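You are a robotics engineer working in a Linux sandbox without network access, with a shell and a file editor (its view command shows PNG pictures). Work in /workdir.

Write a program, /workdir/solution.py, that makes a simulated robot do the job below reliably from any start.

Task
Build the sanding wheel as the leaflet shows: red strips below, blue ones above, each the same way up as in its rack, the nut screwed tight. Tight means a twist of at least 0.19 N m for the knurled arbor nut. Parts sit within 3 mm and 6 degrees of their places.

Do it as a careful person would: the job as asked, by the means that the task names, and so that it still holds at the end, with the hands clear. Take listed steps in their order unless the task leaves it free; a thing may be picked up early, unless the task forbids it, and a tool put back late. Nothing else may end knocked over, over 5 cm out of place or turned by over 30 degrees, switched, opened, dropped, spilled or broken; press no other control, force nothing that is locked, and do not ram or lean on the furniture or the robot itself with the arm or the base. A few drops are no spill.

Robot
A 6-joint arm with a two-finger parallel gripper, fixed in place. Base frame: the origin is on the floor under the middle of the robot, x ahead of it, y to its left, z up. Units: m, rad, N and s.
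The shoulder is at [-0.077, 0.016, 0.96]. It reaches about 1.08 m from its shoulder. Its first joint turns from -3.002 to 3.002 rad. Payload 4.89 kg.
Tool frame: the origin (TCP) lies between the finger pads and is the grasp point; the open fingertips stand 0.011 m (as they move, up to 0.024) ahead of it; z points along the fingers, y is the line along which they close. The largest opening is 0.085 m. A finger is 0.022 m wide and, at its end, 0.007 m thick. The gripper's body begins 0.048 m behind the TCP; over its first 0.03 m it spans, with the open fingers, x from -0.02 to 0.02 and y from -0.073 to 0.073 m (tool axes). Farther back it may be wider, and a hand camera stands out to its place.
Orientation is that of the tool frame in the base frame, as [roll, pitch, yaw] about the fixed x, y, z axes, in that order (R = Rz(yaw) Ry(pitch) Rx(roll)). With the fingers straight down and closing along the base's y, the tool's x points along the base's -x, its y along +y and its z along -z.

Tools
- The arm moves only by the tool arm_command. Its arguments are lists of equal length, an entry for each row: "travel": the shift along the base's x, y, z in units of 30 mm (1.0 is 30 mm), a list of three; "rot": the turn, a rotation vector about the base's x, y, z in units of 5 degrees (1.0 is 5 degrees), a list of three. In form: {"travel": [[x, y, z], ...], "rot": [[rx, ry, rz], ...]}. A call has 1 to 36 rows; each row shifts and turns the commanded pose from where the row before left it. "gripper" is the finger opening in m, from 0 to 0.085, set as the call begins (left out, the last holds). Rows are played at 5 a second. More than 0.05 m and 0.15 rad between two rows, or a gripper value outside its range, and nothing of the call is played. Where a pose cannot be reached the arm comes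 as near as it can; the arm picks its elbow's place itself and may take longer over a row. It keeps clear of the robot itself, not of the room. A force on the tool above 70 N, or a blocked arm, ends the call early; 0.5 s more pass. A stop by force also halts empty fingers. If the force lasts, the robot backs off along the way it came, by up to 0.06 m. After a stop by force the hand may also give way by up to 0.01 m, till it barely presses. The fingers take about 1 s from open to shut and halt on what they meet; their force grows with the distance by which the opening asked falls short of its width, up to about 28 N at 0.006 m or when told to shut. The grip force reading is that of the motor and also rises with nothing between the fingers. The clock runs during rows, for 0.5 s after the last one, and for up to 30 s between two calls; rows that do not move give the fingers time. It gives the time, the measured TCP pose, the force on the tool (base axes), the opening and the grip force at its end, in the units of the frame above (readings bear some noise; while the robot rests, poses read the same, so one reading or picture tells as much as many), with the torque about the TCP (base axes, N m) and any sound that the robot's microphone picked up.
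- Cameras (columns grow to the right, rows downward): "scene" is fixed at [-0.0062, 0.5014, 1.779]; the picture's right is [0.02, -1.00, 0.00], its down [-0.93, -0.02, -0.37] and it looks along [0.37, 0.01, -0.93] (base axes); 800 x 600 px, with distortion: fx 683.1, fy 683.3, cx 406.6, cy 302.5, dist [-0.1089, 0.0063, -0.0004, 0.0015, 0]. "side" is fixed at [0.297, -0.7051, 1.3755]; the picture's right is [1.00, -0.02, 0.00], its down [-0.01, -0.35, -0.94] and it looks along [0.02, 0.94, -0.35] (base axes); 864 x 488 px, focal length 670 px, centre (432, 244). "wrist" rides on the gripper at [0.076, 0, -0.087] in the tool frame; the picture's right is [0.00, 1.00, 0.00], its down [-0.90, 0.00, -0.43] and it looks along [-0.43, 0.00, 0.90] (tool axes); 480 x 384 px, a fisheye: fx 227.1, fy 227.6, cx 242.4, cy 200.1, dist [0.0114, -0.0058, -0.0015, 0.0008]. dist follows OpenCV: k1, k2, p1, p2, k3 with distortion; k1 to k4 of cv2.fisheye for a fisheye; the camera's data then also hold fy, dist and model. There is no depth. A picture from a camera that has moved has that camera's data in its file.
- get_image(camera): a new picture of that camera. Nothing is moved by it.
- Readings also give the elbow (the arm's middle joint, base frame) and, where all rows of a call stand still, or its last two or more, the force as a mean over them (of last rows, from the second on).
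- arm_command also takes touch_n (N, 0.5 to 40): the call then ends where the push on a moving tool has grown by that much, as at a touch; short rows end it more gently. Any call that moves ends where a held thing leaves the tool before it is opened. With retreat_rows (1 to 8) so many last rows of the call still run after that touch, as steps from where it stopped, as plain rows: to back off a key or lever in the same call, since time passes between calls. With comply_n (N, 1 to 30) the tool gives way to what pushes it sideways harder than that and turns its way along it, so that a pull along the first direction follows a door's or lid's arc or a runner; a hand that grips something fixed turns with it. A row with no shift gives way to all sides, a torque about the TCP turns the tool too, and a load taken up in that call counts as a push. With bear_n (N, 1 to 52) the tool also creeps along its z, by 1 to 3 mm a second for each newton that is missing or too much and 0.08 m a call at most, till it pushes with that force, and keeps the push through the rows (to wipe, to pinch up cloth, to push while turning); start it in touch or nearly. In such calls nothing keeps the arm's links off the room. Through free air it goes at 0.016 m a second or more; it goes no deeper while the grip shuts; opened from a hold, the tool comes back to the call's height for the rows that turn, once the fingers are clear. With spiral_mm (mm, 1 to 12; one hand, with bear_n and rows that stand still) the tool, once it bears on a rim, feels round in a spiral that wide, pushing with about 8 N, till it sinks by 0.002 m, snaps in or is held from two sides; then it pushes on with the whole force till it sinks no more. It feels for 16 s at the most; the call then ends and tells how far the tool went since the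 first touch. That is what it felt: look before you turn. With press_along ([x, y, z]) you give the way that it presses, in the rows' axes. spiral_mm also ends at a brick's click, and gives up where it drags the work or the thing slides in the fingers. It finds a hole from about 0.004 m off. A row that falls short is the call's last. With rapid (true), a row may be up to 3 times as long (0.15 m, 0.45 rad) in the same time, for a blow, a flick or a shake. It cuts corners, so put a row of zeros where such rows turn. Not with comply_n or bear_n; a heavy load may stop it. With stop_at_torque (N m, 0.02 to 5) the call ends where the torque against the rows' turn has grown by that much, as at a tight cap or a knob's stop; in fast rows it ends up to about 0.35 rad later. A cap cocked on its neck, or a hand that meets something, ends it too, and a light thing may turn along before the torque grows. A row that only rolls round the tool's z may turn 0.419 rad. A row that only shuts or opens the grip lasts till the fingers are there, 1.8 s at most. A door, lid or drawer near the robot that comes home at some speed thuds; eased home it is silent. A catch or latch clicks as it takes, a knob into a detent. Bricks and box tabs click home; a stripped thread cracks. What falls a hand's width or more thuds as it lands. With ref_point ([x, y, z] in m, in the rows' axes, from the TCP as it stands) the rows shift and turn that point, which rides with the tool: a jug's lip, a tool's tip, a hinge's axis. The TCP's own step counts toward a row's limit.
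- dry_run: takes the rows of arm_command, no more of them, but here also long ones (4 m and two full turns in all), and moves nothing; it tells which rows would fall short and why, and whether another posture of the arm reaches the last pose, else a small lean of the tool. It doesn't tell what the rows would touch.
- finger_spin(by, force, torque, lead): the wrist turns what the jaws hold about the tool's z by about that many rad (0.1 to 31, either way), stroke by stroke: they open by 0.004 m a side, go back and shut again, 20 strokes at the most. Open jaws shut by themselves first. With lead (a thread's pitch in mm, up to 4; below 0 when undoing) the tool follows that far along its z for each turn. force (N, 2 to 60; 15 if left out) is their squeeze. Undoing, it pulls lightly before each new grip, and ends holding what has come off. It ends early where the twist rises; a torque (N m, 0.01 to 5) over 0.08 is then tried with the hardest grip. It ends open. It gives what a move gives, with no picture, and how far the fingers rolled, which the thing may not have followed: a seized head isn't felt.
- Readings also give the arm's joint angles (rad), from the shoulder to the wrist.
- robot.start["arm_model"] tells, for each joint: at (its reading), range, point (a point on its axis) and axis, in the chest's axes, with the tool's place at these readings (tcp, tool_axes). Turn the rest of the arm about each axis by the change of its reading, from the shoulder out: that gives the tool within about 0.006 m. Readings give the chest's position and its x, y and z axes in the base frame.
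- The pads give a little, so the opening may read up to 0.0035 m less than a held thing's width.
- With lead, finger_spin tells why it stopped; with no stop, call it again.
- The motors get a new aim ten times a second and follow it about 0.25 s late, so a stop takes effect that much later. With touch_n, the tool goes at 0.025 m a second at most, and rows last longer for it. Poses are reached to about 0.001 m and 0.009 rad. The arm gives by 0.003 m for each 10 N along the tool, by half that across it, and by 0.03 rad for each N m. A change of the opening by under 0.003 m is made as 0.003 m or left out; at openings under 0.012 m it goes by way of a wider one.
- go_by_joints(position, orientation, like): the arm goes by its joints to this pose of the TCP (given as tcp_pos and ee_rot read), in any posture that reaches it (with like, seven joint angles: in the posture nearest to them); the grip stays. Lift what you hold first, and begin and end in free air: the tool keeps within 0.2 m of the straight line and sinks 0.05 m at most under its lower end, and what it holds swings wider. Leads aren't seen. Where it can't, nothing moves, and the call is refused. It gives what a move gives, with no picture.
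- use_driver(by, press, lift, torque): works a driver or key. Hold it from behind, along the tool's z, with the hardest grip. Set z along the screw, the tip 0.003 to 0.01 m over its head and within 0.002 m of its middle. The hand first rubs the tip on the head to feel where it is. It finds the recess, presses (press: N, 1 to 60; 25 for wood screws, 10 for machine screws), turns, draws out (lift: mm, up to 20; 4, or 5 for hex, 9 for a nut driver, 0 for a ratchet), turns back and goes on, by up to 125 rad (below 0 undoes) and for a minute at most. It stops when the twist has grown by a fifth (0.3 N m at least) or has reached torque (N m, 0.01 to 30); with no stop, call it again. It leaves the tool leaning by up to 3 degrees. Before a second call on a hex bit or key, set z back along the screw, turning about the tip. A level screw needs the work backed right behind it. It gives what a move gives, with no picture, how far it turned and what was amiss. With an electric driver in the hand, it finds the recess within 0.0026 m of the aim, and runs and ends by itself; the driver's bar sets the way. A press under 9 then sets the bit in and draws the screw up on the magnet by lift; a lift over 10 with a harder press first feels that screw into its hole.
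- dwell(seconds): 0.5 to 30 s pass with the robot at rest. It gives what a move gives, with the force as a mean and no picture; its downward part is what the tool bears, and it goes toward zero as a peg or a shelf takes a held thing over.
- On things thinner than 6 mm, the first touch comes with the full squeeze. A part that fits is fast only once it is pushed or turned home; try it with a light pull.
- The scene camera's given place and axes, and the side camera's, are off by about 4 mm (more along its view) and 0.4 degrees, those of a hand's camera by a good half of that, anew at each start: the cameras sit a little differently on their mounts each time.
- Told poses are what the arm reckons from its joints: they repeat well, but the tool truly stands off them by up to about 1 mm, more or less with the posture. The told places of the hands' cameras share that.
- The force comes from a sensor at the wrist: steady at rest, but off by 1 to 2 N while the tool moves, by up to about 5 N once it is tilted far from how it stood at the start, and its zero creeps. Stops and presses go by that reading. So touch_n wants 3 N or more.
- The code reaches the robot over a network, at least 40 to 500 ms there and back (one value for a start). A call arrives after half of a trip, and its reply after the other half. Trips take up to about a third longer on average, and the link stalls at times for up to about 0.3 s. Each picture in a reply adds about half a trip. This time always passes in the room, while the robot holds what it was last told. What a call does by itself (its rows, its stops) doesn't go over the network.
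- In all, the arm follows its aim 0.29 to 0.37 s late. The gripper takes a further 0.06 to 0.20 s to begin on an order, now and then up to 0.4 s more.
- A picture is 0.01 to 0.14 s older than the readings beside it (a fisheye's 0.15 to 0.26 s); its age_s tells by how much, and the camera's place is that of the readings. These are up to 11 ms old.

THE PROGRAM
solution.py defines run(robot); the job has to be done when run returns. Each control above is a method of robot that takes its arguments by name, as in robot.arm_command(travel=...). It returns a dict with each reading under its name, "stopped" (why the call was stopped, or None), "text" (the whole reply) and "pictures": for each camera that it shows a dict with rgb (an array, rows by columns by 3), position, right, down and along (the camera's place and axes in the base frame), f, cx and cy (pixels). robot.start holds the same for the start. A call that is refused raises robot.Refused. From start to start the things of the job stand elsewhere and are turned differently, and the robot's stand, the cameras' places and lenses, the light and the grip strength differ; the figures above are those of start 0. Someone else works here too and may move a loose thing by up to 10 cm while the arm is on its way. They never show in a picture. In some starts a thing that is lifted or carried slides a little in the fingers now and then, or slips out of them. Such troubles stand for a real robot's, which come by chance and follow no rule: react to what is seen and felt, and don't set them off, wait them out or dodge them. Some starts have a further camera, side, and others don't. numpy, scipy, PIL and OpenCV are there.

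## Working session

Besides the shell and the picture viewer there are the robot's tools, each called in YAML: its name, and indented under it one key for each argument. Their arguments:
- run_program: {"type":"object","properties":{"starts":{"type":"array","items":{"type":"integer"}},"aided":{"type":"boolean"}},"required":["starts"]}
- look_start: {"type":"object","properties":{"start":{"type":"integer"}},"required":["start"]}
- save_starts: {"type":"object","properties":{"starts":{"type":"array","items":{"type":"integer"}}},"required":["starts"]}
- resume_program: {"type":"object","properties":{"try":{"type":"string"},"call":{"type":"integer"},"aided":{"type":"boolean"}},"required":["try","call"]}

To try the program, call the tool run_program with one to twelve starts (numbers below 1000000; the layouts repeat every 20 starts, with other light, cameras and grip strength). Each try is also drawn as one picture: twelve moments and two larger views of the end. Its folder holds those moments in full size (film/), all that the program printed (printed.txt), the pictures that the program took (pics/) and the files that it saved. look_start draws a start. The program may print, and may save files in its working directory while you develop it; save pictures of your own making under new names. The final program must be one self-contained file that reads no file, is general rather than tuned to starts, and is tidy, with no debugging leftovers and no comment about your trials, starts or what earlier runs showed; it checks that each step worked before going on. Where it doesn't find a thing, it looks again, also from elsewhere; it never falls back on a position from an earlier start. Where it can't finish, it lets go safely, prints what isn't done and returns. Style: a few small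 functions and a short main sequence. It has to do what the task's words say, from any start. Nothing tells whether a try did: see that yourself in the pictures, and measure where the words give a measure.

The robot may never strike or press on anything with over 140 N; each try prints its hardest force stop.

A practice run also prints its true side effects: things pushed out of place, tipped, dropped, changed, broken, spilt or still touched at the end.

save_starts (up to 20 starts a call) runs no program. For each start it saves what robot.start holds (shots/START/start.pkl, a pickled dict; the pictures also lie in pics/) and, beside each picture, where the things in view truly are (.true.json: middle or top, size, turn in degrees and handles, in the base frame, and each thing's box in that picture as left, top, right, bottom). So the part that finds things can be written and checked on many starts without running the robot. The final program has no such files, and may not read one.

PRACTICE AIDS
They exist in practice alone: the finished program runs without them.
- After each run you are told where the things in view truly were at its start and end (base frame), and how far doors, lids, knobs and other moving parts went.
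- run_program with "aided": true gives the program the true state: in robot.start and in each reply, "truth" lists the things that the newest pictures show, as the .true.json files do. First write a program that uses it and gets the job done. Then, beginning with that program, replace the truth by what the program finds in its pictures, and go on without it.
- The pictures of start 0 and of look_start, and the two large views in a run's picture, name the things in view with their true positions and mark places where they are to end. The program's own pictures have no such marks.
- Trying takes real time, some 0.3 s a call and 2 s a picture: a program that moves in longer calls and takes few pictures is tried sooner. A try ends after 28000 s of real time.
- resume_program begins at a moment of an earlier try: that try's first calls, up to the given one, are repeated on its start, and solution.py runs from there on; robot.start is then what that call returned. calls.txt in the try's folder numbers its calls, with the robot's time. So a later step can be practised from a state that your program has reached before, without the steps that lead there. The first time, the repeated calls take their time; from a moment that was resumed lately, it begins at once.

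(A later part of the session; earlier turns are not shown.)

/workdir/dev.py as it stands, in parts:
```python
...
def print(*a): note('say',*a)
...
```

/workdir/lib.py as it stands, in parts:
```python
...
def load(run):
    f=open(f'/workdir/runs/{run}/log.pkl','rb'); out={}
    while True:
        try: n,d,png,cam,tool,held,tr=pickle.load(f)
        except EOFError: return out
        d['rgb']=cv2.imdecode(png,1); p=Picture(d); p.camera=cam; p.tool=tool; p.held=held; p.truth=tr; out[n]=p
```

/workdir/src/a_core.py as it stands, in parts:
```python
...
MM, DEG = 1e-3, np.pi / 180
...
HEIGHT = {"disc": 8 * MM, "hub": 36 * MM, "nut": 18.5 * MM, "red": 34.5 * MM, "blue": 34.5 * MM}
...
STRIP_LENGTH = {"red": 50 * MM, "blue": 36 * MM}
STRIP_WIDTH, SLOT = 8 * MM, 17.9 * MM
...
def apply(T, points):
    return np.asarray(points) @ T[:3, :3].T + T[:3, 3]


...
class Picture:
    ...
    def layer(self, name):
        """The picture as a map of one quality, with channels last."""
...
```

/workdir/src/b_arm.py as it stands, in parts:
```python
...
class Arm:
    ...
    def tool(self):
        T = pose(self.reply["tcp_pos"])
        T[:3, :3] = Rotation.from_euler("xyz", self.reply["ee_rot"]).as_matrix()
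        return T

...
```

```bash
cd /workdir && cat src/f_moves.py dev.py lib.py vw.py nt.sh mkexp.py
```

```text
# ---------------------------------------------------------------- looking round

def travel(arm, bench, target, without=None, **options):
    """Goes to the target on a clear way; tells whether there was one."""
    hand = hand_points(max(arm.width, options.get("gripper", 0)))
    if arm.held:
        hand = np.vstack([hand, points_of(arm.held)])
    poses = route(arm.tool, target, hand, bench.solids(without), (bench.arbor @ flat(0, -0.05, 0))[:3, 3])
    if poses is None or not arm.reaches(poses):
        note("no way", poses is None, target)  #dbg
        return False
    if not arm.play(rows_along(poses), **options):
        raise Trouble("the arm was stopped on its way")
    return True


def overview(frame, x=0.0, y=0.05):
    return frame @ downward((x, y, 0.36), -np.pi / 2)


def locate_arbor(arm):
    """Finds the arbor with the scene camera, or else with the wrist camera from several places."""
    scene = Picture(arm.robot.start["pictures"]["scene"])
    eye, sight = scene.camera[:3, 3], scene.camera[:3, 2]
    aim = eye + sight * (TABLE - eye[2]) / sight[2]
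    frame = flat(*aim, np.arctan2(aim[1], aim[0]) - np.pi / 2)
    guess = find_arbor(scene, frame)
    frame = frame if guess is None else guess
    for x, y in ((0, 0.05), (0.15, 0), (-0.15, 0)):
        arm.play(rows_along(sweep(arm.tool, overview(frame, x, y))), gripper=0.085)
        arbor = find_arbor(arm.look(), frame)
        if arbor is not None:
            return arbor
    raise Trouble("the arbor was not found")


def measure_arbor(arm, arbor):
    """Views from all round give both the arbor's exact place and how the wrist camera sits on its mount."""
    pictures = []
    for heading, height in ((-90, 0.29), (30, 0.205), (-30, 0.205), (-90, 0.205), (-150, 0.205), (-210, 0.205)):
        if not arm.play(rows_along(sweep(arm.tool, arbor @ downward((0, 0, height), heading * DEG)))):
            raise Trouble("the arm could not go round the arbor")
        pictures.append(arm.look())
    arm.rise(0.1)
    arbor, seen, arm.correction = fit(pictures, arbor_outline, arbor, (5, 5, 0, 0, 0, 3), (8, 5, 3, 2, 1.5, 1.5),
                                      (2, 2, 4, 0.3, 0.3, 0.3))
    note("arbor", seen, arbor, arm.correction)  #dbg
    if seen < 0.6:
        raise Trouble("the arbor could not be measured")
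    return arbor


def survey(arm, bench):
    """Looks the bench over from three places, and from three others if something is missing."""
    pictures = []
    for views in (((0, 0.05), (-0.2, 0.05), (0.2, 0.05)), ((0.27, 0.12), (0.08, 0.14), (-0.1, 0.14), (-0.3, 0.12))):
        for x, y in views:
            if travel(arm, bench, overview(bench.arbor, x, y), gripper=0.085):
                pictures.append(arm.look())
        if bench.places or any(bench.read_layout(picture) for picture in pictures):
            bench.read_rings(pictures)
            if all(sum(thing.kind == kind for thing in bench.loose) == bench.needed(kind) for kind in RADIUS):
                return
    if not bench.places:
        raise Trouble("the racks or the leaflet were not found")


# ---------------------------------------------------------------- taking and putting down

def take(arm, bench, thing, tilts):
    """Grips a loose thing and lifts it a little; tells whether it could be reached."""
    for way in grasps(thing, bench.solids(thing), tilts)[:48:3]:
        if travel(arm, bench, raised(grasp_pose(thing, *way), 0.04), gripper=opening(thing.kind)):
            break
    else:
        return False
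    note("take", thing.kind, (way[0] - yaw_of(bench.arbor)) / DEG % 360, way[1], rating(grasp_pose(thing, *way), hand_points(opening(thing.kind)), bench.solids(thing)))  #dbg
    found = refit(arm.look(), thing)
    if found is None:
        raise Trouble(f"the {thing.kind} part is not where it was")
    thing.pose = found
    arm.go(raised(grasp_pose(thing, *way), 0.04))
    if not arm.go(grasp_pose(thing, *way), step=0.005, touch_n=8):
        raise Trouble(f"the fingers met something beside the {thing.kind} part")
    arm.grip(0)
    held = inv(arm.tool) @ thing.pose
    arm.held = Thing(thing.kind, held if thing.kind in RADIUS else pose(held[:3, 3] * (1, 0, 1), (0, np.pi, 0)))
    bench.loose.remove(thing)
    arm.rise(0.02, step=0.01)
    check_grip(arm)
    return True


def check_grip(arm, picture=None):
    """Makes sure that the thing is still held, and sees how it lies between the fingers."""
    kind = arm.held.kind
    if abs(arm.width - span(kind) + 0.001) > 0.003:
        arm.held = None
        raise Trouble(f"the {kind} part is not in the fingers")
    picture = picture or arm.look()
    spread = {"disc": (3, 3, 1, 0, 0, 0), "nut": (3, 3, 1, 0, 0, 0), "hub": (3, 3, 1, 0, 0, 5)}.get(kind, (1, 1, 0.4, 0, 2, 0))
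    T, seen, _ = fit([picture], OUTLINE[kind], picture.tool @ arm.held.pose, spread)
    if kind not in RADIUS:
        T, seen, _ = fit([picture], strip_outline(kind, "linear"), T, spread, (1.5, 1.5))
    note("held", kind, seen, inv(arm.held.pose) @ inv(picture.tool) @ T)  #dbg
    if seen > 0.4:
        arm.held.pose = inv(picture.tool) @ T


def carry(arm, bench, place, hover):
    """Brings the held thing to so far above its place, turned the way that leaves the hand most room."""
    kind, hand = place.kind, hand_points(opening(place.kind))
    count = {"disc": 24, "nut": 24, "hub": 6}.get(kind, 1)
    turned = [place.pose @ flat(0, 0, 0, 2 * np.pi * k / count) for k in range(count)]
    solids = bench.solids()
    for T in sorted(turned, key=lambda T: -rating(T @ inv(arm.held.pose), hand, solids))[:4]:
        note("carry", kind, rating(T @ inv(arm.held.pose), hand, solids))  #dbg
        if travel(arm, bench, raised(T, hover) @ inv(arm.held.pose)):
            return T
    raise Trouble(f"there is no way to the {kind} part's place")


def lower(arm, target, force, step=0.005):
    """Lowers the held thing toward its target till it bears; tells how far above the target it ends."""
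    arm.rise(target[2, 3] - (arm.tool @ arm.held.pose)[2, 3] - 0.003, step=step, touch_n=force)
    note("lower", arm.held.kind, inv(target) @ arm.tool @ arm.held.pose)  #dbg
    return (arm.tool @ arm.held.pose)[2, 3] - target[2, 3]


def let_go(arm, rise=0.03):
    arm.grip(opening(arm.held.kind))
    arm.held = None
    arm.rise(rise, step=0.015)


def put_aside(arm, bench):
    """Stands the held thing on a free place of the table."""
    place = next(bench.spare_places(Thing(arm.held.kind, arm.tool @ arm.held.pose)), None)
    if place is None:
        raise Trouble("there is no free place on the table")
    target = carry(arm, bench, place, 0.02)
    check_grip(arm)
    arm.go(raised(target, 0.02) @ inv(arm.held.pose))
    lower(arm, target, 6)
    bench.loose.append(Thing(place.kind, target))
    let_go(arm)


def move_aside(arm, bench, thing):
    note("aside", thing.kind, inv(bench.arbor) @ thing.pose)  #dbg
    if not take(arm, bench, thing, PAD_PLACE):
        return False
    put_aside(arm, bench)
    return True


def fetch(arm, bench, kind):
    """Takes the part of this kind that is nearest to the arbor, having moved what it would shut in."""
    for _ in range(8):
        things = sorted(bench.loose, key=lambda thing: apart(thing.pose, bench.arbor))
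        wanted = next((thing for thing in things if thing.kind == kind), None)
        if wanted is None:
            raise Trouble(f"no {kind} part was found")
        wheel = bench.fixed + [solid_of(place) for place in bench.places[:bench.built + 1]]
        shut_in = [thing for thing in things if thing is not wanted and apart(thing.pose, bench.arbor) < 0.16
                   and not grasps(thing, wheel, [0, TILT[thing.kind]])]
        if any(move_aside(arm, bench, thing) for thing in shut_in):
            continue
        if take(arm, bench, wanted, [TILT[kind]]):
            return
        if not any(move_aside(arm, bench, thing) for thing in sorted(things, key=lambda t: apart(t.pose, wanted.pose))[:3]):
            break
    raise Trouble(f"the {kind} part cannot be reached")


# ---------------------------------------------------------------- building

def over_stud(arm, bench, place):
    """Holds the ring just over the stud; returns its place, turned as it is held."""
    hover = STUD_TOP + 0.004 + HEIGHT[place.kind] - place.pose[2, 3]
    target = carry(arm, bench, place, hover)
    check_grip(arm)
    arm.go(raised(target, hover) @ inv(arm.held.pose))
    note("over", inv(target) @ arm.tool @ arm.held.pose)  #dbg
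    return target


def slide_on(arm, bench, place):
    """Puts a disc or a hub onto the arbor."""
    target = over_stud(arm, bench, place)
    if lower(arm, target, 12) > 0.003:
        raise Trouble(f"the {place.kind} did not go down")
    let_go(arm)
    T, seen, _ = fit([arm.look()], OUTLINE[place.kind], target, (1, 1, 2, 0, 0, 3 * (place.kind == "hub")))
    note("placed", seen, inv(target) @ T)  #dbg


def insert(arm, bench, place):
    """Slides a strip down its slot in the hub, feeling round for the slot if it lands on the rim."""
    hub = next(thing for thing in bench.places[bench.built::-1] if thing.kind == "hub")
    height = HEIGHT["hub"] + 0.002
    for _ in range(3):
        if not travel(arm, bench, place.pose @ flat(0.045, 0, height + 0.002) @ inv(arm.held.pose)):
            raise Trouble("there is no way to the slot")
        picture = arm.look()
        check_grip(arm, picture)
        T, seen, _ = fit([picture], hub_outline, hub.pose, (1, 1, 0, 0, 0, 4))
        note("hub", seen, inv(hub.pose) @ T)  #dbg
        target = T @ inv(hub.pose) @ place.pose @ flat(-0.7 * MM, 0, 0)
        arm.go(raised(target, height) @ inv(arm.held.pose))
        note("aim", inv(target) @ arm.tool @ arm.held.pose @ pose((0, 0, -0.0345)))  #dbg
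        entered = arm.rise(-0.009, step=0.0015, touch_n=7)
        note("entry", entered, inv(target) @ arm.tool @ arm.held.pose @ pose((0, 0, -0.0345)))  #dbg
        if not entered:
            arm.play([], bear_n=7, spiral_mm=2.5)
            note("spiral", inv(target) @ arm.tool @ arm.held.pose @ pose((0, 0, -0.0345)))  #dbg
        else:
            lower(arm, target, 10)
        now = arm.tool @ arm.held.pose
        if now[2, 3] < target[2, 3] + 0.002:
            side = apply(inv(place.pose), now[:3, 3])[1]
            arm.move(np.r_[-side * place.pose[:3, 1] + (0, 0, 0.001), 0, 0, wrap(yaw_of(place.pose) - yaw_of(now))])
            let_go(arm, 0.04)
            arm.move(np.r_[0.045 * place.pose[:3, 0], 0, 0, 0])
            arm.look()
            return
        arm.rise(target[2, 3] + height + 0.002 - now[2, 3], step=0.005)
    raise Trouble(f"a {place.kind} strip did not go into its slot")


def screw_on(arm, bench, place):
    """Sets the nut on the stud and spins it down till the twist rises."""
    target = over_stud(arm, bench, place)
    if lower(arm, target, 8, step=0.002) > 0.016:
        raise Trouble("the nut did not go over the stud")
    nut, arm.held = arm.tool @ arm.held.pose, None
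    for _ in range(6):
        arm.reply = arm.robot.finger_spin(by=31, lead=PITCH, torque=TIGHT)
        nut, seen = best_of([arm.look()], nut_outline, [raised(place.pose, z * MM) for z in (0, 4, 8)], (1, 1, 4, 0, 0, 0))
        note("spin", arm.reply["stopped"], arm.reply["fingers rolled"], seen, inv(place.pose) @ nut, inv(place.pose) @ arm.tool)  #dbg
        if "torque asked for" in str(arm.reply["stopped"]):
            break
        arm.go(grasp_pose(Thing("nut", at_height(place.pose, nut[2, 3])), yaw_of(arm.tool), 0))
    arm.rise(0.04)


FITTING = {"disc": slide_on, "hub": slide_on, "red": insert, "blue": insert, "nut": screw_on}


def run(robot):
    arm = Arm(robot)
    bench = Bench(measure_arbor(arm, locate_arbor(arm)))
    survey(arm, bench)
    for place in bench.places:
        note("STEP", bench.built, place.kind)  #dbg
        for attempt in range(3):
            try:
                fetch(arm, bench, place.kind)
                FITTING[place.kind](arm, bench, place)
                bench.built += 1
                break
            except Trouble as trouble:
                note("TROUBLE", str(trouble))  #dbg
                if arm.held:
                    return
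                arm.rise(0.05)
                survey(arm, bench)
        else:
            return
    travel(arm, bench, overview(bench.arbor))
    arm.look()


# ---- dev
import pickle, os, builtins
_F=open('notes.txt','w'); _N=[0,0.0]; _P=open('log.pkl','wb')
def _fmt(v):
    if isinstance(v,np.ndarray) and v.shape==(4,4):
        return '[%.1f %.1f %.1f | %.1f %.1f %.1f]'%(*(v[:3,3]/MM),*Rotation.from_matrix(v[:3,:3]).as_euler('xyz',degrees=True))
    if isinstance(v,np.ndarray): return str(np.round(v,2).tolist())
    if isinstance(v,(float,np.floating)): return '%.3f'%v
    return str(v)
def note(*a):
    s='%5.0f p%d '%(_N[1],_N[0])+' '.join(map(_fmt,a)); _F.write(s+'\n'); _F.flush()
    if a[0].isupper() and a[0]!='STEP': builtins.print(s)
def print(*a): note('say',*a)
def keep(arm,picture,reply):
    _N[0]+=1; pickle.dump((_N[0],{k:v for k,v in picture.data.items() if k!='rgb'},cv2.imencode('.png',picture.data['rgb'])[1],picture.camera,picture.tool,arm.held and (arm.held.kind,arm.held.pose),reply.get('truth')),_P); _P.flush()
def trace(arm):
    r=arm.reply; _N[1]=r['t']
    extra=[k[:40]+':'+str(r[k])[:100] for k in r if k not in KNOWN and not k.startswith('stopped')]
    if r['stopped'] or extra: note('  reply',(r['stopped'] or '')[:90],extra,'F',r['ft_force'],'w',r['width'])
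KNOWN={'stopped', 'text', 't', 'tcp_pos', 'ee_rot', 'ft_force', 'mean force', 'moment', 'width', 'finger_force', 'joint angles', 'elbow', "joints allow a turn about the tool's z of", 'chest position', 'chest axes', 'truth', 'pictures'}
import glob,pickle
exec(''.join(open(f).read() for f in sorted(glob.glob('/workdir/src/[a-z]_*.py'))))
def _fmt(v):
    if isinstance(v,np.ndarray) and v.shape==(4,4):
        return '[%.1f %.1f %.1f | %.1f %.1f %.1f]'%(*(v[:3,3]/MM),*Rotation.from_matrix(v[:3,:3]).as_euler('xyz',degrees=True))
    if isinstance(v,np.ndarray): return str(np.round(v,2).tolist())
    if isinstance(v,(float,np.floating)): return '%.3f'%v
    return str(v)
def note(*a): print(*map(_fmt,a))
def load(run):
    f=open(f'/workdir/runs/{run}/log.pkl','rb'); out={}
    while True:
        try: n,d,png,cam,tool,held,tr=pickle.load(f)
        except EOFError: return out
        d['rgb']=cv2.imdecode(png,1); p=Picture(d); p.camera=cam; p.tool=tool; p.held=held; p.truth=tr; out[n]=p
# usage: vw.py run n[:x0,y0,size] ...
import sys
exec(open('/workdir/lib.py').read())
L=load(sys.argv[1]); ims=[]
for a in sys.argv[2:]:
    n,*box=a.split(':'); p=L[int(n)]; im=p.data['rgb']
    x,y,s=map(int,box[0].split(',')) if box else (0,0,im.shape[1])
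    k=600/s; im=cv2.resize(im[y:y+int(s*.8),x:x+s],None,fx=k,fy=k,interpolation=cv2.INTER_CUBIC); o=np.zeros((480,600,3),np.uint8); im=im[:480,:600]; o[:im.shape[0],:im.shape[1]]=im
    if p.held and box and p.data.get('model')=='fisheye':
        T=p.tool@p.held[1]
        for _,e in OUTLINE[p.held[0]](apply(inv(T),p.camera[:3,3])):
            for u in p.project(apply(T,e[:,:3])): cv2.circle(o,tuple(np.int32((u+.5-(x,y))*k)),1,(0,255,0),-1)
    cv2.putText(o,n,(5,20),0,.7,(0,255,0),2); ims.append(o)
c=3 if len(ims)>4 else 2
while len(ims)%c: ims.append(0*ims[0])
cv2.imwrite('/workdir/v/a.png',np.vstack([np.hstack(ims[i:i+c]) for i in range(0,len(ims),c)])[...,::-1])
#!/bin/bash
# nt.sh RUN from_t to_t
awk -v a=$2 -v b=$3 '$1+0>=a && $1+0<=b' runs/$1/notes.txt | sed 's/stopped in row \([0-9]*\): the force on the tool changed.*\[\]/touch \1/; s/ | 0.0 0.0 / |/; s/^ *//' | grep -v " ring " | cut -c1-${4:-130}
# usage: mkexp.py RUN n body.py  -> solution.py with arm state from picture n of RUN
import sys
exec(open('/workdir/lib.py').read())
L=load(sys.argv[1]); p=L[int(sys.argv[2])]; C=camera_pose(p.data)
lit=lambda T:'np.array(%s)'%np.round(T,8).tolist()
line_=[l for l in open(f'runs/{sys.argv[1]}/notes.txt') if ' arbor ' in l][0].replace('[',' ').replace(']',' ').replace('|',' ').split()
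x,y,yaw=float(line_[4]),float(line_[5]),float(line_[9])
head=f'''
def resumed(robot):
    arm=Arm.__new__(Arm); arm.robot,arm.reply=robot,robot.start
    arm.mount={lit(inv(p.tool)@C)}; arm.correction={lit(inv(C)@p.camera)}
    arm.held={'None' if not p.held else 'Thing(%r,%s)'%(p.held[0],lit(p.held[1]))}
    return arm, flat({x}*MM,{y}*MM,TABLE,{yaw}*DEG)
'''
src=''.join(open(f).read() for f in sorted(glob.glob('/workdir/src/[a-z]_*.py')))
open('solution.py','w').write(src+open('dev.py').read()+head+open(sys.argv[3]).read())
```

View /workdir/start0/pics/000_scene.png

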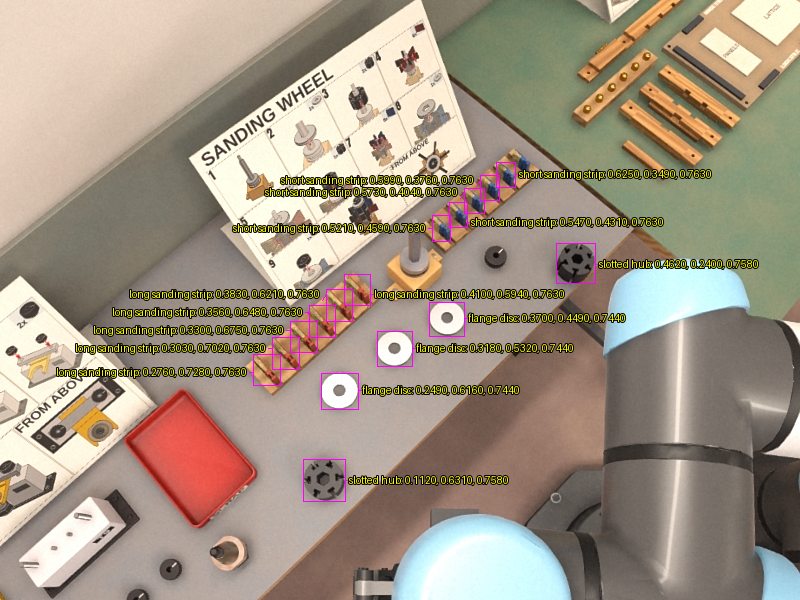

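```bash
cd /workdir && ls runs/021_start7 runs/021_start7/film && ./nt.sh 021_start7 0 330 | head -70 && python3 vw.py 021_start7 8 9 10 && cat t23.py
```

```text
runs/021_start7:
calls.txt
film
film.png
log.pkl
notes.txt
pics
printed.txt
solution.py

runs/021_start7/film:
00_0s.png
01_20s.png
02_31s.png
03_53s.png
04_72s.png
05_84s.png
06_105s.png
07_120s.png
08_142s.png
09_173s.png
10_198s.png
11_228s.png
25 p7 arbor 0.914 [445.0 430.3 740.0 |-45.2] [-1.1 -1.0 -1.0 | 0.2 -0.1 -0.0]
39 p10 STEP 0 disc
39 p10 aside disc [-12.3 62.3 8.0 |-0.0]
47 p10 take disc 249.163 12 0.005
47 p11 refit disc 0.987 [0.3 -0.6 0.0 |-0.0]
55 p12 held disc 0.947 [1.6 0.4 -0.7 | -0.0 0.0 -0.0]
55 p12 carry disc 0.012
60 p13 held disc 0.947 [0.0 -0.1 0.0 | -0.0 0.0 -0.0]
64 p13   reply touch 7 F [1.0, -0.1, 0.4] w 0.055
64 p13 lower disc [-0.2 0.4 -0.8 | -0.2 0.2 -0.2]
70 p13 take disc 277.163 35 0.012
70 p14 refit disc 1.000 [-1.0 -0.4 0.0 |-0.0]
78 p15 held disc 0.944 [1.4 0.1 -0.4 |0.0]
78 p15 carry disc 0.002
82 p16 held disc 0.867 [-0.0 0.1 0.4 | -0.0 0.0 0.0]
84 p16 over [0.0 0.8 121.2 |0.2]
90 p16   reply touch 27 F [1.4, 1.3, 1.0] w 0.055
90 p16 lower disc [0.4 0.6 -0.4 | -0.1 0.0 0.2]
94 p17 placed 0.656 [-0.3 0.3 -1.2 |0.0]
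94 p17 STEP 1 hub
94 p17 aside blue [96.4 -38.5 40.5 |100.0]
98 p17 take blue 45.163 0 0.006
98 p18 refit blue 0.841 [-0.8 -3.8 0.0 |-0.0]
106 p19 held blue 0.886 [0.4 -0.9 0.1 | 0.0 -1.0 0.0]
106 p19 carry blue 0.012
110 p20 held blue 0.886 [0.2 -0.1 0.0 | -0.0 0.5 -0.0]
113 p20   reply touch 7 F [0.3, -0.5, 1.1] w 0.008
113 p20 lower blue [-0.6 -0.7 -0.1 | 0.2 -0.1 0.2]
120 p20 take hub 237.163 35 0.012
120 p21 refit hub 0.794 [1.0 0.2 0.0 |-7.7]
128 p22 held hub 0.789 [1.0 -0.7 0.9 |-0.4]
128 p22 carry hub 0.004
133 p23 held hub 0.843 [0.0 -0.0 -0.0 |-0.1]
134 p23 over [-0.1 0.5 112.6 | -0.1 0.0 0.1]
140 p23 lower hub [0.4 0.2 0.4 | -0.1 0.0 0.1]
144 p24 placed 0.755 [-0.3 0.3 0.1 |0.5]
144 p24 STEP 2 red
144 p24 aside blue [133.9 -31.9 40.5 |100.0]
149 p24 take blue 45.163 0 0.006
149 p25 refit blue 0.932 [-1.1 -4.0 0.0 |-0.3]
157 p26 held blue 0.886 [0.3 -0.9 0.2 | -0.0 -0.4 0.0]
157 p26 carry blue 0.011
161 p27 held blue 0.909 [-0.1 -0.1 -0.1 | 0.0 -0.4 -0.0]
164 p27   reply touch 7 F [0.5, -0.9, 0.7] w 0.008
164 p27 lower blue [-0.1 -0.4 0.2 | 0.3 -0.1 0.1]
173 p27 take red 45.163 0 0.006
173 p28 refit red 0.614 [-5.2 9.1 0.0 |-4.7]
181 p29 held red 0.614 [-0.5 -0.6 0.0 | 0.0 -1.8 0.0]
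188 p30 held red 0.545 [-0.5 -0.5 -0.0 | -0.0 -1.0 0.0]
188 p30 hub 0.775 [-0.3 -0.0 0.0 |0.1]
189 p30 aim [5.0 0.1 3.7 | -0.1 -0.5 -0.1]
191 p30   reply touch 6 F [2.6, -1.3, 0.5] w 0.008
191 p30 entry False [4.8 0.1 1.1 | -0.0 -0.5 -0.1]
198 p30   reply  ['the tool went since the first touch:[0.0018, -0.0086, -0.0002]'] F [2.3, -0.6, 6.0] w 0.008
198 p30 spiral [12.5 -5.4 0.8 | 0.4 -0.3 2.1]
202 p31 held red 0.500 [0.1 0.0 0.1 | 0.0 0.2 0.0]
202 p31 hub 0.765 [0.0 0.2 0.0 |-2.8]
204 p31 aim [4.8 -0.2 4.3 | 0.1 -1.3 0.2]
206 p31   reply touch 6 F [0.8, -1.5, 0.4] w 0.008
206 p31 entry False [4.7 0.5 1.3 | 0.2 -1.3 0.2]
212 p31   reply  ['the tool went since the first touch:[0.0012, -0.0088, -0.0001]'] F [2.5, -1.3, 8.0] w 0.008
212 p31 spiral [12.1 -5.4 0.8 | 0.4 -1.1 2.8]
216 p32 held red 0.568 [0.7 0.0 0.2 | -0.0 1.2 -0.0]
216 p32 hub 0.765 [0.3 0.2 0.0 |-3.7]
218 p32 aim [4.5 0.2 4.1 | 0.3 -0.9 -0.4]
220 p32   reply touch 6 F [1.0, -2.0, 0.6] w 0.008
220 p32 entry False [4.3 1.1 1.2 | 0.5 -0.9 -0.4]
227 p32   reply  ['the tool went since the first touch:[0.0038, -0.0068, -0.0001]'] F [4.7, 5.3, 7.0] w 0.008
227 p32 spiral [11.9 -0.9 1.0 | 1.2 -0.5 1.9]
228 p32 TROUBLE a red strip did not go into its slot
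import sys
exec(open('lib.py').read())
L=load(sys.argv[1]); last=None
for n,p in L.items():
    if not p.truth: continue
    cur=sorted((t['name'][:5],*np.round(np.array(t['centre'])*1000).astype(int).tolist()) for t in p.truth if sys.argv[2] in t['name'])
    seen=globals().setdefault('seen',set())
    new=[c for c in cur if not any(np.abs(np.subtract(c[1:],s[1:])).max()<4 for s in seen)]
    seen.update(new)
    if new and n>10: print(n,[c[1:] for c in new])
```

View /workdir/v/a.png

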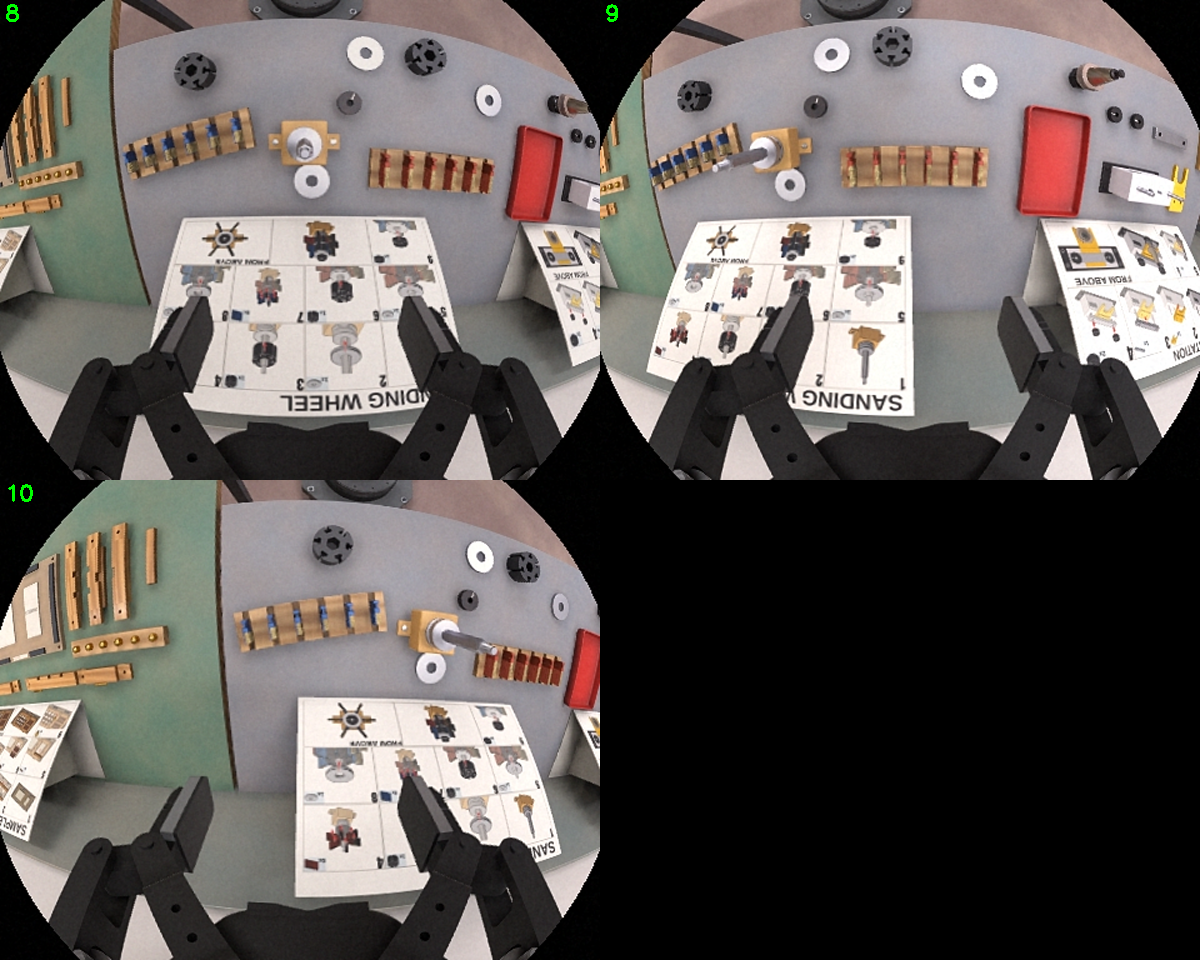

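```bash
cd /workdir && python3 vw.py 021_start7 28:140,60,200 29:140,100,200 25:140,60,200 26:140,100,200 && cp v/a.png v/b.png && python3 vw.py 021_start3 40 41 42 43
```

```text
(no output)
```

View /workdir/v/b.png

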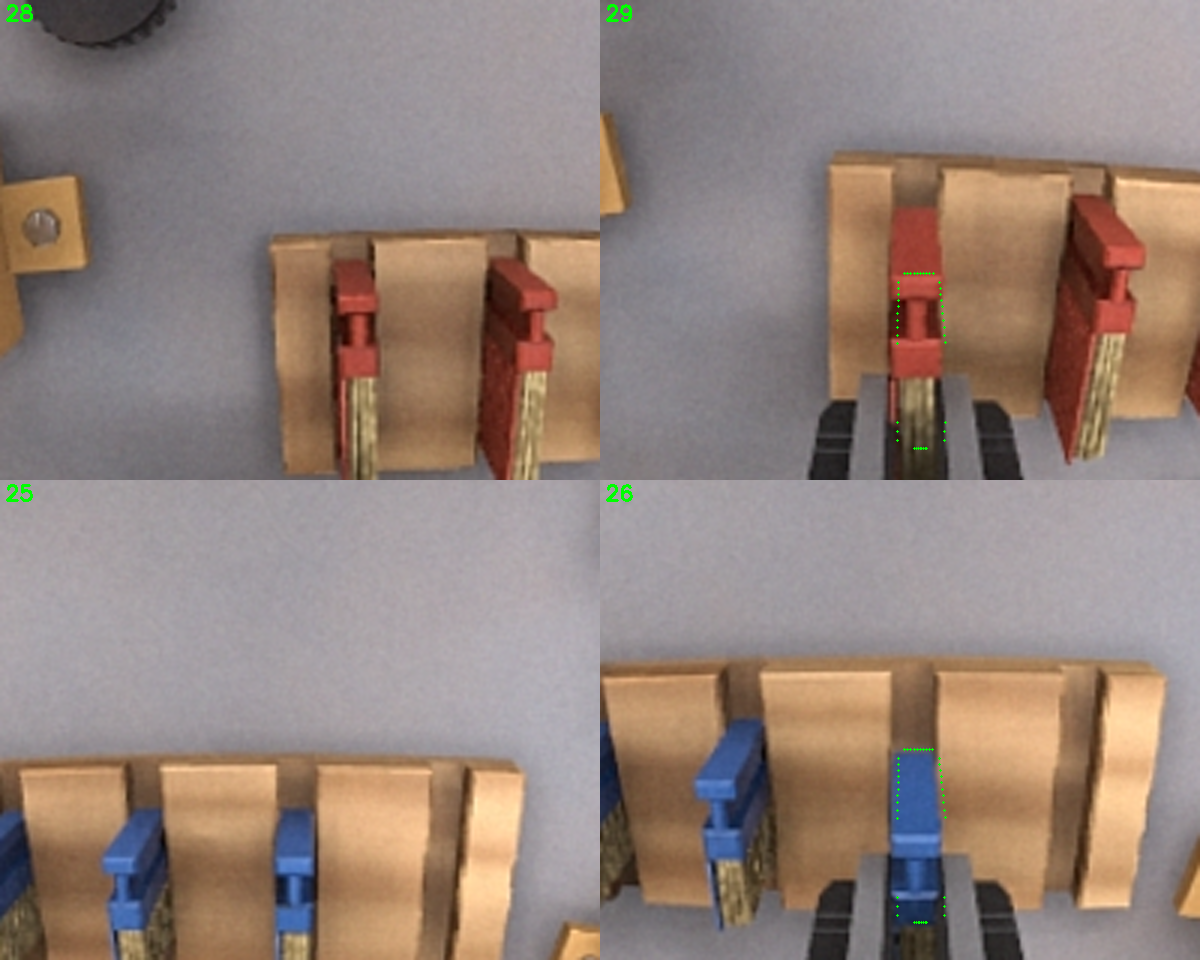

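View /workdir/v/a.png

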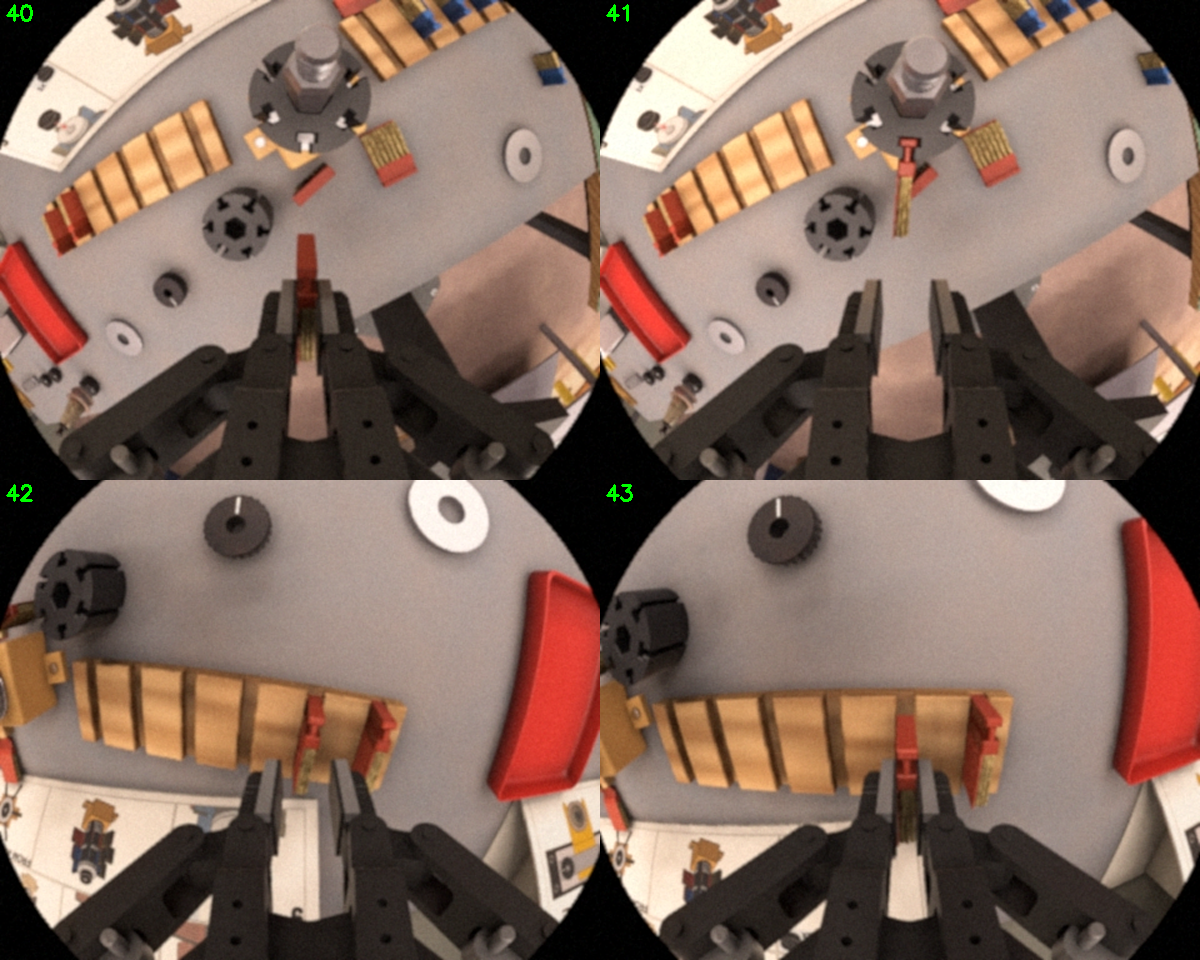

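```bash
cd /workdir && ./nt.sh 021_start3 255 345 | grep -v -e refit -e take -e STEP | head -40; echo; for r in 021_start1 021_start10; do grep -n -B6 -A2 "left the" runs/$r/notes.txt | cut -c1-200 | head -14; done; python3 - <<'E'
exec(open('lib.py').read())
L=load('021_start3'); print([t for t in L[43].truth if 'long' in t['name']][:2])
E
```

```text
256 p34 held red 0.841 [0.2 1.1 0.1 | 0.0 1.4 0.0]
260 p35 held red 0.886 [-0.8 -0.0 -0.2 | -0.0 -1.4 -0.0]
260 p35 hub 0.603 [-0.5 0.3 0.0 |-1.9]
262 p35 aim [0.1 0.2 3.1 | -0.2 -0.0 -0.0]
264 p35 entry True [0.2 0.2 -5.7 | -0.3 -0.0 -0.0]
266 p35   reply touch 9 F [0.9, 0.7, 1.2] w 0.008
266 p35 lower red [0.2 0.4 -0.8 | -0.2 0.1 -0.0]
286 p38 held red 0.909 [-1.0 1.2 -0.1 | 0.0 -1.0 -0.0]
293 p39 held red 0.886 [-1.3 -0.2 -0.3 | -0.0 -2.1 0.0]
293 p39 hub 0.623 [0.0 -0.7 0.0 |-2.3]
295 p39 aim [-0.3 1.0 3.6 | 0.3 0.3 0.0]
297 p39 entry True [-0.6 1.1 -5.3 | 0.3 0.3 0.0]
299 p39   reply touch 6 F [2.2, 0.3, -1.6] w 0.008
299 p39 lower red [-1.1 0.6 12.9 | 0.2 0.2 0.0]
305 p40 held red 0.932 [0.1 -0.1 -0.0 | 0.0 0.1 0.0]
305 p40 hub 0.578 [0.2 0.0 0.0 |-4.0]
307 p40 aim [-0.3 -0.4 3.9 | -0.0 0.0 0.1]
309 p40   reply touch 6 F [0.6, 0.5, 0.7] w 0.008
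309 p40 entry False [-0.5 0.3 0.4 | 0.1 0.0 0.1]
315 p40   reply stopped in row 2: it sank and bears again, or is held from two sides; the commanded pose i ['the tool went since t
315 p40 spiral [-0.4 1.1 -34.7 | -0.0 -1.1 -1.2]
337 p43 held red 0.864 [-0.0 1.1 -0.2 | 0.0 -1.3 0.0]
342 p44 held red 0.932 [-0.3 -0.2 -0.1 | 0.0 -0.3 -0.0]
342 p44 hub 0.593 [-0.6 0.1 0.0 |-5.1]
343 p44 aim [0.4 0.1 2.3 | -0.2 -0.1 0.2]

173-  668 p80   reply stopped in row 7: the force on the tool changed by as much as was asked; the commanded pos [] F [0.7, 0.6, 0.5] w 0.055
174-  668 p80 lower disc [0.6 -0.2 -0.7 | 0.2 -0.3 0.1]
175-  677 p80 take disc 245.216 35 0.011
176-  677 p81 refit disc 1.000 [0.1 0.7 0.0 | 0.0 0.0 -0.0]
177-  686 p82 held disc 0.989 [-0.6 -0.7 0.2 | -0.0 0.0 -0.0]
178-  686 p82 carry disc 0.004
179:  690 p82   reply stopped in row 13: the held thing left the tool; the commanded pose is now the measured on ['heard:thud'] F [-1.3, -0.6, -0.4] w 0.016
180-  690 p82 TROUBLE the arm was stopped on its way
138-  449 p59 entry True [-0.5 0.4 -4.9 | 0.2 0.3 -0.2]
139-  451 p59 lower blue [-0.4 0.0 -0.3 | 0.2 0.4 -0.2]
140-  458 p60 STEP 11 blue
141-  464 p60 take blue 44.935 0 0.006
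142-  464 p61 refit blue 0.818 [-0.0 -4.7 0.0 | 0.0 0.0 0.5]
143-  472 p62 held blue 0.932 [-0.5 0.2 -0.0 | 0.0 -1.4 0.0]
144:  474 p62   reply stopped in row 7: the held thing left the tool; the commanded pose is now the measured one ['heard:thud'] F [0.4, 0.1, -0.2] w 0.000
145-  474 p62 TROUBLE the arm was stopped on its way
[{'name': 'long sanding strip', 'centre': [0.325, 0.704, 0.763], 'size': [0.05, 0.008, 0.035], 'yaw': 36.0, 'tilt': 0, 'foot_top_z': [0.746, 0.781]}, {'name': 'long sanding strip', 'centre': [0.35, 0.675, 0.784], 'size': [0.05, 0.008, 0.035], 'yaw': 36.0, 'tilt': 0, 'foot_top_z': [0.766, 0.801]}]
```

```bash
cd /workdir && cat > t24.py <<'E'
exec(open('lib.py').read())
for run in ['021_start1','021_start3','021_start5','021_start10','021_start13','021_start17']:
    L=load(run); out=[]
    for n,p in L.items():
        if p.held and p.held[0] in ('red','blue') and p.truth:
            T=p.tool@p.held[1]; c=apply(T,[STRIP_LENGTH[p.held[0]]/2,0,-.01725])
            t=min(p.truth,key=lambda t:np.linalg.norm(np.array(t['centre'])-c))
            if np.linalg.norm(np.array(t['centre'])-c)<.02:
                e=Rotation.from_matrix(T[:3,:3]).as_euler('xyz',degrees=True)
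                tt=np.degrees(np.arccos(-p.tool[2,2]))
                if tt>.8 or t['tilt'] or abs(e[1])>2: out.append('%d:%d/e%.1f/t%.1f'%(n,t['tilt'],e[1],tt))
    print(run,' '.join(out))
E
python3 t24.py; grep -h "spiral" runs/021_start*/notes.txt | cut -c1-80 | awk '{printf "%s %s %s %s %s %s %s; ", $4,$5,$6,$8,$9,$10,$11} END{print ""}' | cut -c1-1800
```

```text
021_start1 21:2/e-0.1/t1.3 25:4/e-0.3/t1.5 28:1/e-0.0/t0.1 29:1/e-0.1/t0.5 32:1/e-0.1/t0.8 36:1/e0.0/t1.1 40:1/e-0.1/t0.7 55:1/e-0.0/t0.0 56:1/e0.0/t0.7 59:1/e0.2/t0.2 60:1/e0.0/t0.5 63:1/e-0.0/t0.2 67:1/e-0.0/t0.2 68:0/e0.2/t0.8 71:1/e-0.1/t0.2 72:1/e0.2/t0.2
021_start3 19:1/e0.1/t0.2 26:1/e0.1/t0.1 31:1/e0.1/t1.0 35:2/e-0.2/t1.6 39:1/e-0.1/t0.9 40:3/e0.4/t3.6 44:1/e0.2/t1.4 47:1/e0.0/t0.2 59:1/e0.1/t0.1 60:1/e0.2/t0.1 63:1/e0.1/t0.1 64:1/e-0.2/t0.4 67:1/e0.4/t0.4 68:1/e-0.2/t0.6 71:1/e-0.1/t0.3 72:1/e-0.2/t0.3 75:1/e0.2/t0.2 76:1/e0.1/t0.3
021_start5 28:1/e0.3/t0.3 31:1/e0.0/t0.1 32:1/e-0.0/t1.2 40:2/e-0.3/t1.8 44:1/e0.2/t0.9 48:1/e0.1/t0.8 64:1/e-0.2/t0.1 68:1/e0.4/t0.3 71:1/e0.2/t0.2 75:1/e-0.3/t0.4 76:1/e0.0/t0.4 79:1/e-0.0/t0.1
021_start10 23:1/e0.1/t0.5 24:1/e0.1/t1.3 27:1/e0.2/t0.2 31:1/e0.0/t0.6 35:1/e-0.0/t1.5 38:1/e0.4/t0.5 39:2/e-0.2/t2.3 42:1/e-0.0/t0.0 43:1/e0.4/t1.0 47:2/e0.8/t1.4 58:1/e0.4/t0.4 59:1/e0.1/t1.1 62:1/e0.1/t0.2
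021_start13 25:1/e-0.0/t0.3 32:1/e0.1/t0.1 33:1/e-0.1/t0.5 36:1/e-0.1/t0.3 40:1/e0.2/t0.9 44:1/e0.0/t0.7 47:1/e-0.2/t0.2 48:1/e0.4/t0.9 59:1/e-0.0/t0.2 60:1/e0.1/t0.7 63:1/e-0.0/t0.1 64:1/e0.3/t0.6 67:1/e-0.0/t0.4 68:1/e0.1/t0.5 71:1/e0.2/t0.2 72:1/e0.0/t0.5 76:1/e0.2/t0.3
021_start17 21:1/e0.1/t0.4 25:1/e0.0/t1.5 28:1/e-0.1/t0.1 29:1/e0.3/t0.4 32:1/e-0.1/t1.1 35:1/e0.5/t0.6 36:3/e-0.1/t3.2 40:2/e0.3/t1.8 44:3/e0.5/t2.2 55:1/e-0.1/t0.2 56:1/e0.2/t0.6 59:1/e0.2/t0.4 60:1/e-0.1/t0.7 63:1/e0.1/t0.2 67:1/e0.0/t0.2 68:1/e-0.0/t0.5 71:1/e0.3/t0.5 72:1/e-0.1/t0.9
[-1.7 0.1 -35.0 0.0 0.4 0.2] ; [-1.9 -0.5 -35.1 -0.2 -1.2 0.3] ; [1.8 -0.5 -35.2 -0.0 0.4 1.3] ; [0.8 0.1 -34.8 -0.3 0.4 -0.3] ; [2.2 -0.9 -34.8 -0.1 0.4 -0.0] ; [0.7 1.2 -34.7 0.2 0.3 -3.3] ; [2.5 -0.5 -34.7 -0.3 -0.2 0.1] ; [1.9 1.3 -34.8 -0.0 0.3 0.3] ; [4.0 1.5 -34.9 0.2 0.2 -0.2] ; [3.1 1.2 -34.9 0.2 0.4 -0.3] ; [2.1 0.5 -34.8 -0.0 -0.2 -0.4] ; [2.6 1.2 -35.0 0.7 -0.0 -0.9] ; [2.8 -1.5 -34.9 -0.5 0.2 -0.2] ; [1.5 0.6 -34.9 0.4 0.1 0.1] ; [-1.0 0.1 -34.7 0.2 0.5 -0.1] ; [-0.9 -1.1 -35.2 -0.2 -0.9 0.6] ; [1.1 -0.4 -34.9 -0.4 -0.0 1.1] ; [0.2 -1.1 -34.8 -0.0 0.1 -0.2] ; [1.5 -1.0 -34.6 -0.0 0.3 0.1] ; [1.1 0.1 -34.7 -0.1 0.2 0.3] ; [10.0 -4.6 1.5 0.4 -0.9 1.2] ; [13.1 -1.1 1.2 1.2 -1.3 1.8] ; [10.7 2.1 0.2 1.9 -0.4 0.3] ; [1.7 0.6 -35.2 0.1 0.8 0.2] ; [-0.2 0.5 -34.9 0.6 0.4 0.1] ; [-0.4 1.1 -34.7 -0.0 -1.1 -1.2] ; [-0.9 -0.9 -34.9 -0.0 0.9 3.3] ; [-0.2 -0.1 -35.0 0.0 -0.5 -0.0] ; [0.4 0.1 -34.8 0.2 0.5 0.2] ; [0.7 -0.3 -34.7 -0.1 0.2 0.2] ; [0.2 1.4 -34.9 -0.1 0.8 0.3] ; [1.7 0.4 -35.2 -0.1 0.7 1.8] ; [-0.6 0.5 -34.8 0.1 0.1 -0.4] ; [-0.0 -0.5 -35.1 0.1 0.2 0.3] ; [-0.5 1.6 -36.2 0.4 -2.7 1.1] ; [8.5 -0.9 -35.9 -0.0 0.6 -0.0] ; [-0.6 3.7 -34.8 -0.3 0.3 -3.2] ; [1.1 1.7 -35.4 0.2 0.5 -1.3] ; [1.9 1.4 -35.1 0.2 0.9 -0.5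] ; [12.5 -5.4 0.8 0.4 -0.3 2.1] ; [12.1 -5.4 0.8 0.4 -1.1 2.8] ; [11.9 -0.9 1.0 1.2 -0.5 1.9] ; 
```

```bash
cd /workdir && cp -r src src_021 && cat > t25.py <<'E'
exec(open('lib.py').read())
SPINE=18*MM
def skin(kind):
    cells = np.arange(1, 81)[:, None] * (0.8192, 0.6710, 0.5497) % 1
    size, faces = np.array([STRIP_LENGTH[kind], STRIP_WIDTH, HEIGHT[kind]]), []
    for axis, side in itertools.product(range(3), (0, 1)):
        points = np.where(np.arange(3) == axis, side, cells) * size - (0, STRIP_WIDTH / 2, HEIGHT[kind])
        normal = np.eye(3)[axis] * (2 * side - 1) * size.prod() / size[axis] / len(cells)
        faces.append(np.column_stack([points, np.tile(normal, (len(cells), 1)), (points[:, 0] < SPINE) | (axis + 3*side == 1)]))
    return np.vstack(faces)
def evidence(p,kind):
    col=np.clip(p.layer(kind)/{'red':45,'blue':30}[kind]*2-2,-1,1)
    y=p.layer('yellow'); y=y-np.median(y[p.rgb.mean(2)>60])
    br=np.minimum(-col,np.clip(y/12-1,-1,1))*0.5
    return np.dstack([br,col]).astype(np.float32)
if __name__=='__main__':
    ims=[]
    for run,n,k in [('021_start7',28,'red'),('021_start7',26,'blue'),('021_start3',41,'red'),('021_start3',41,'blue'),('021_start5',64,'blue'),('021_start18',9,'red')]:
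        p=load(run)[n]; e=evidence(p,k)
        o=np.dstack([(e[...,1]+1)*127,(e[...,0]*2+1)*127,0*e[...,0]]).astype(np.uint8)
        ims.append(np.vstack([p.data['rgb'][:300],o[:300]]))
    cv2.imwrite('v/a.png',np.vstack([np.hstack(ims[:3]),np.hstack(ims[3:])])[...,::-1])
E
python3 t25.py
```

```text
(no output)
```

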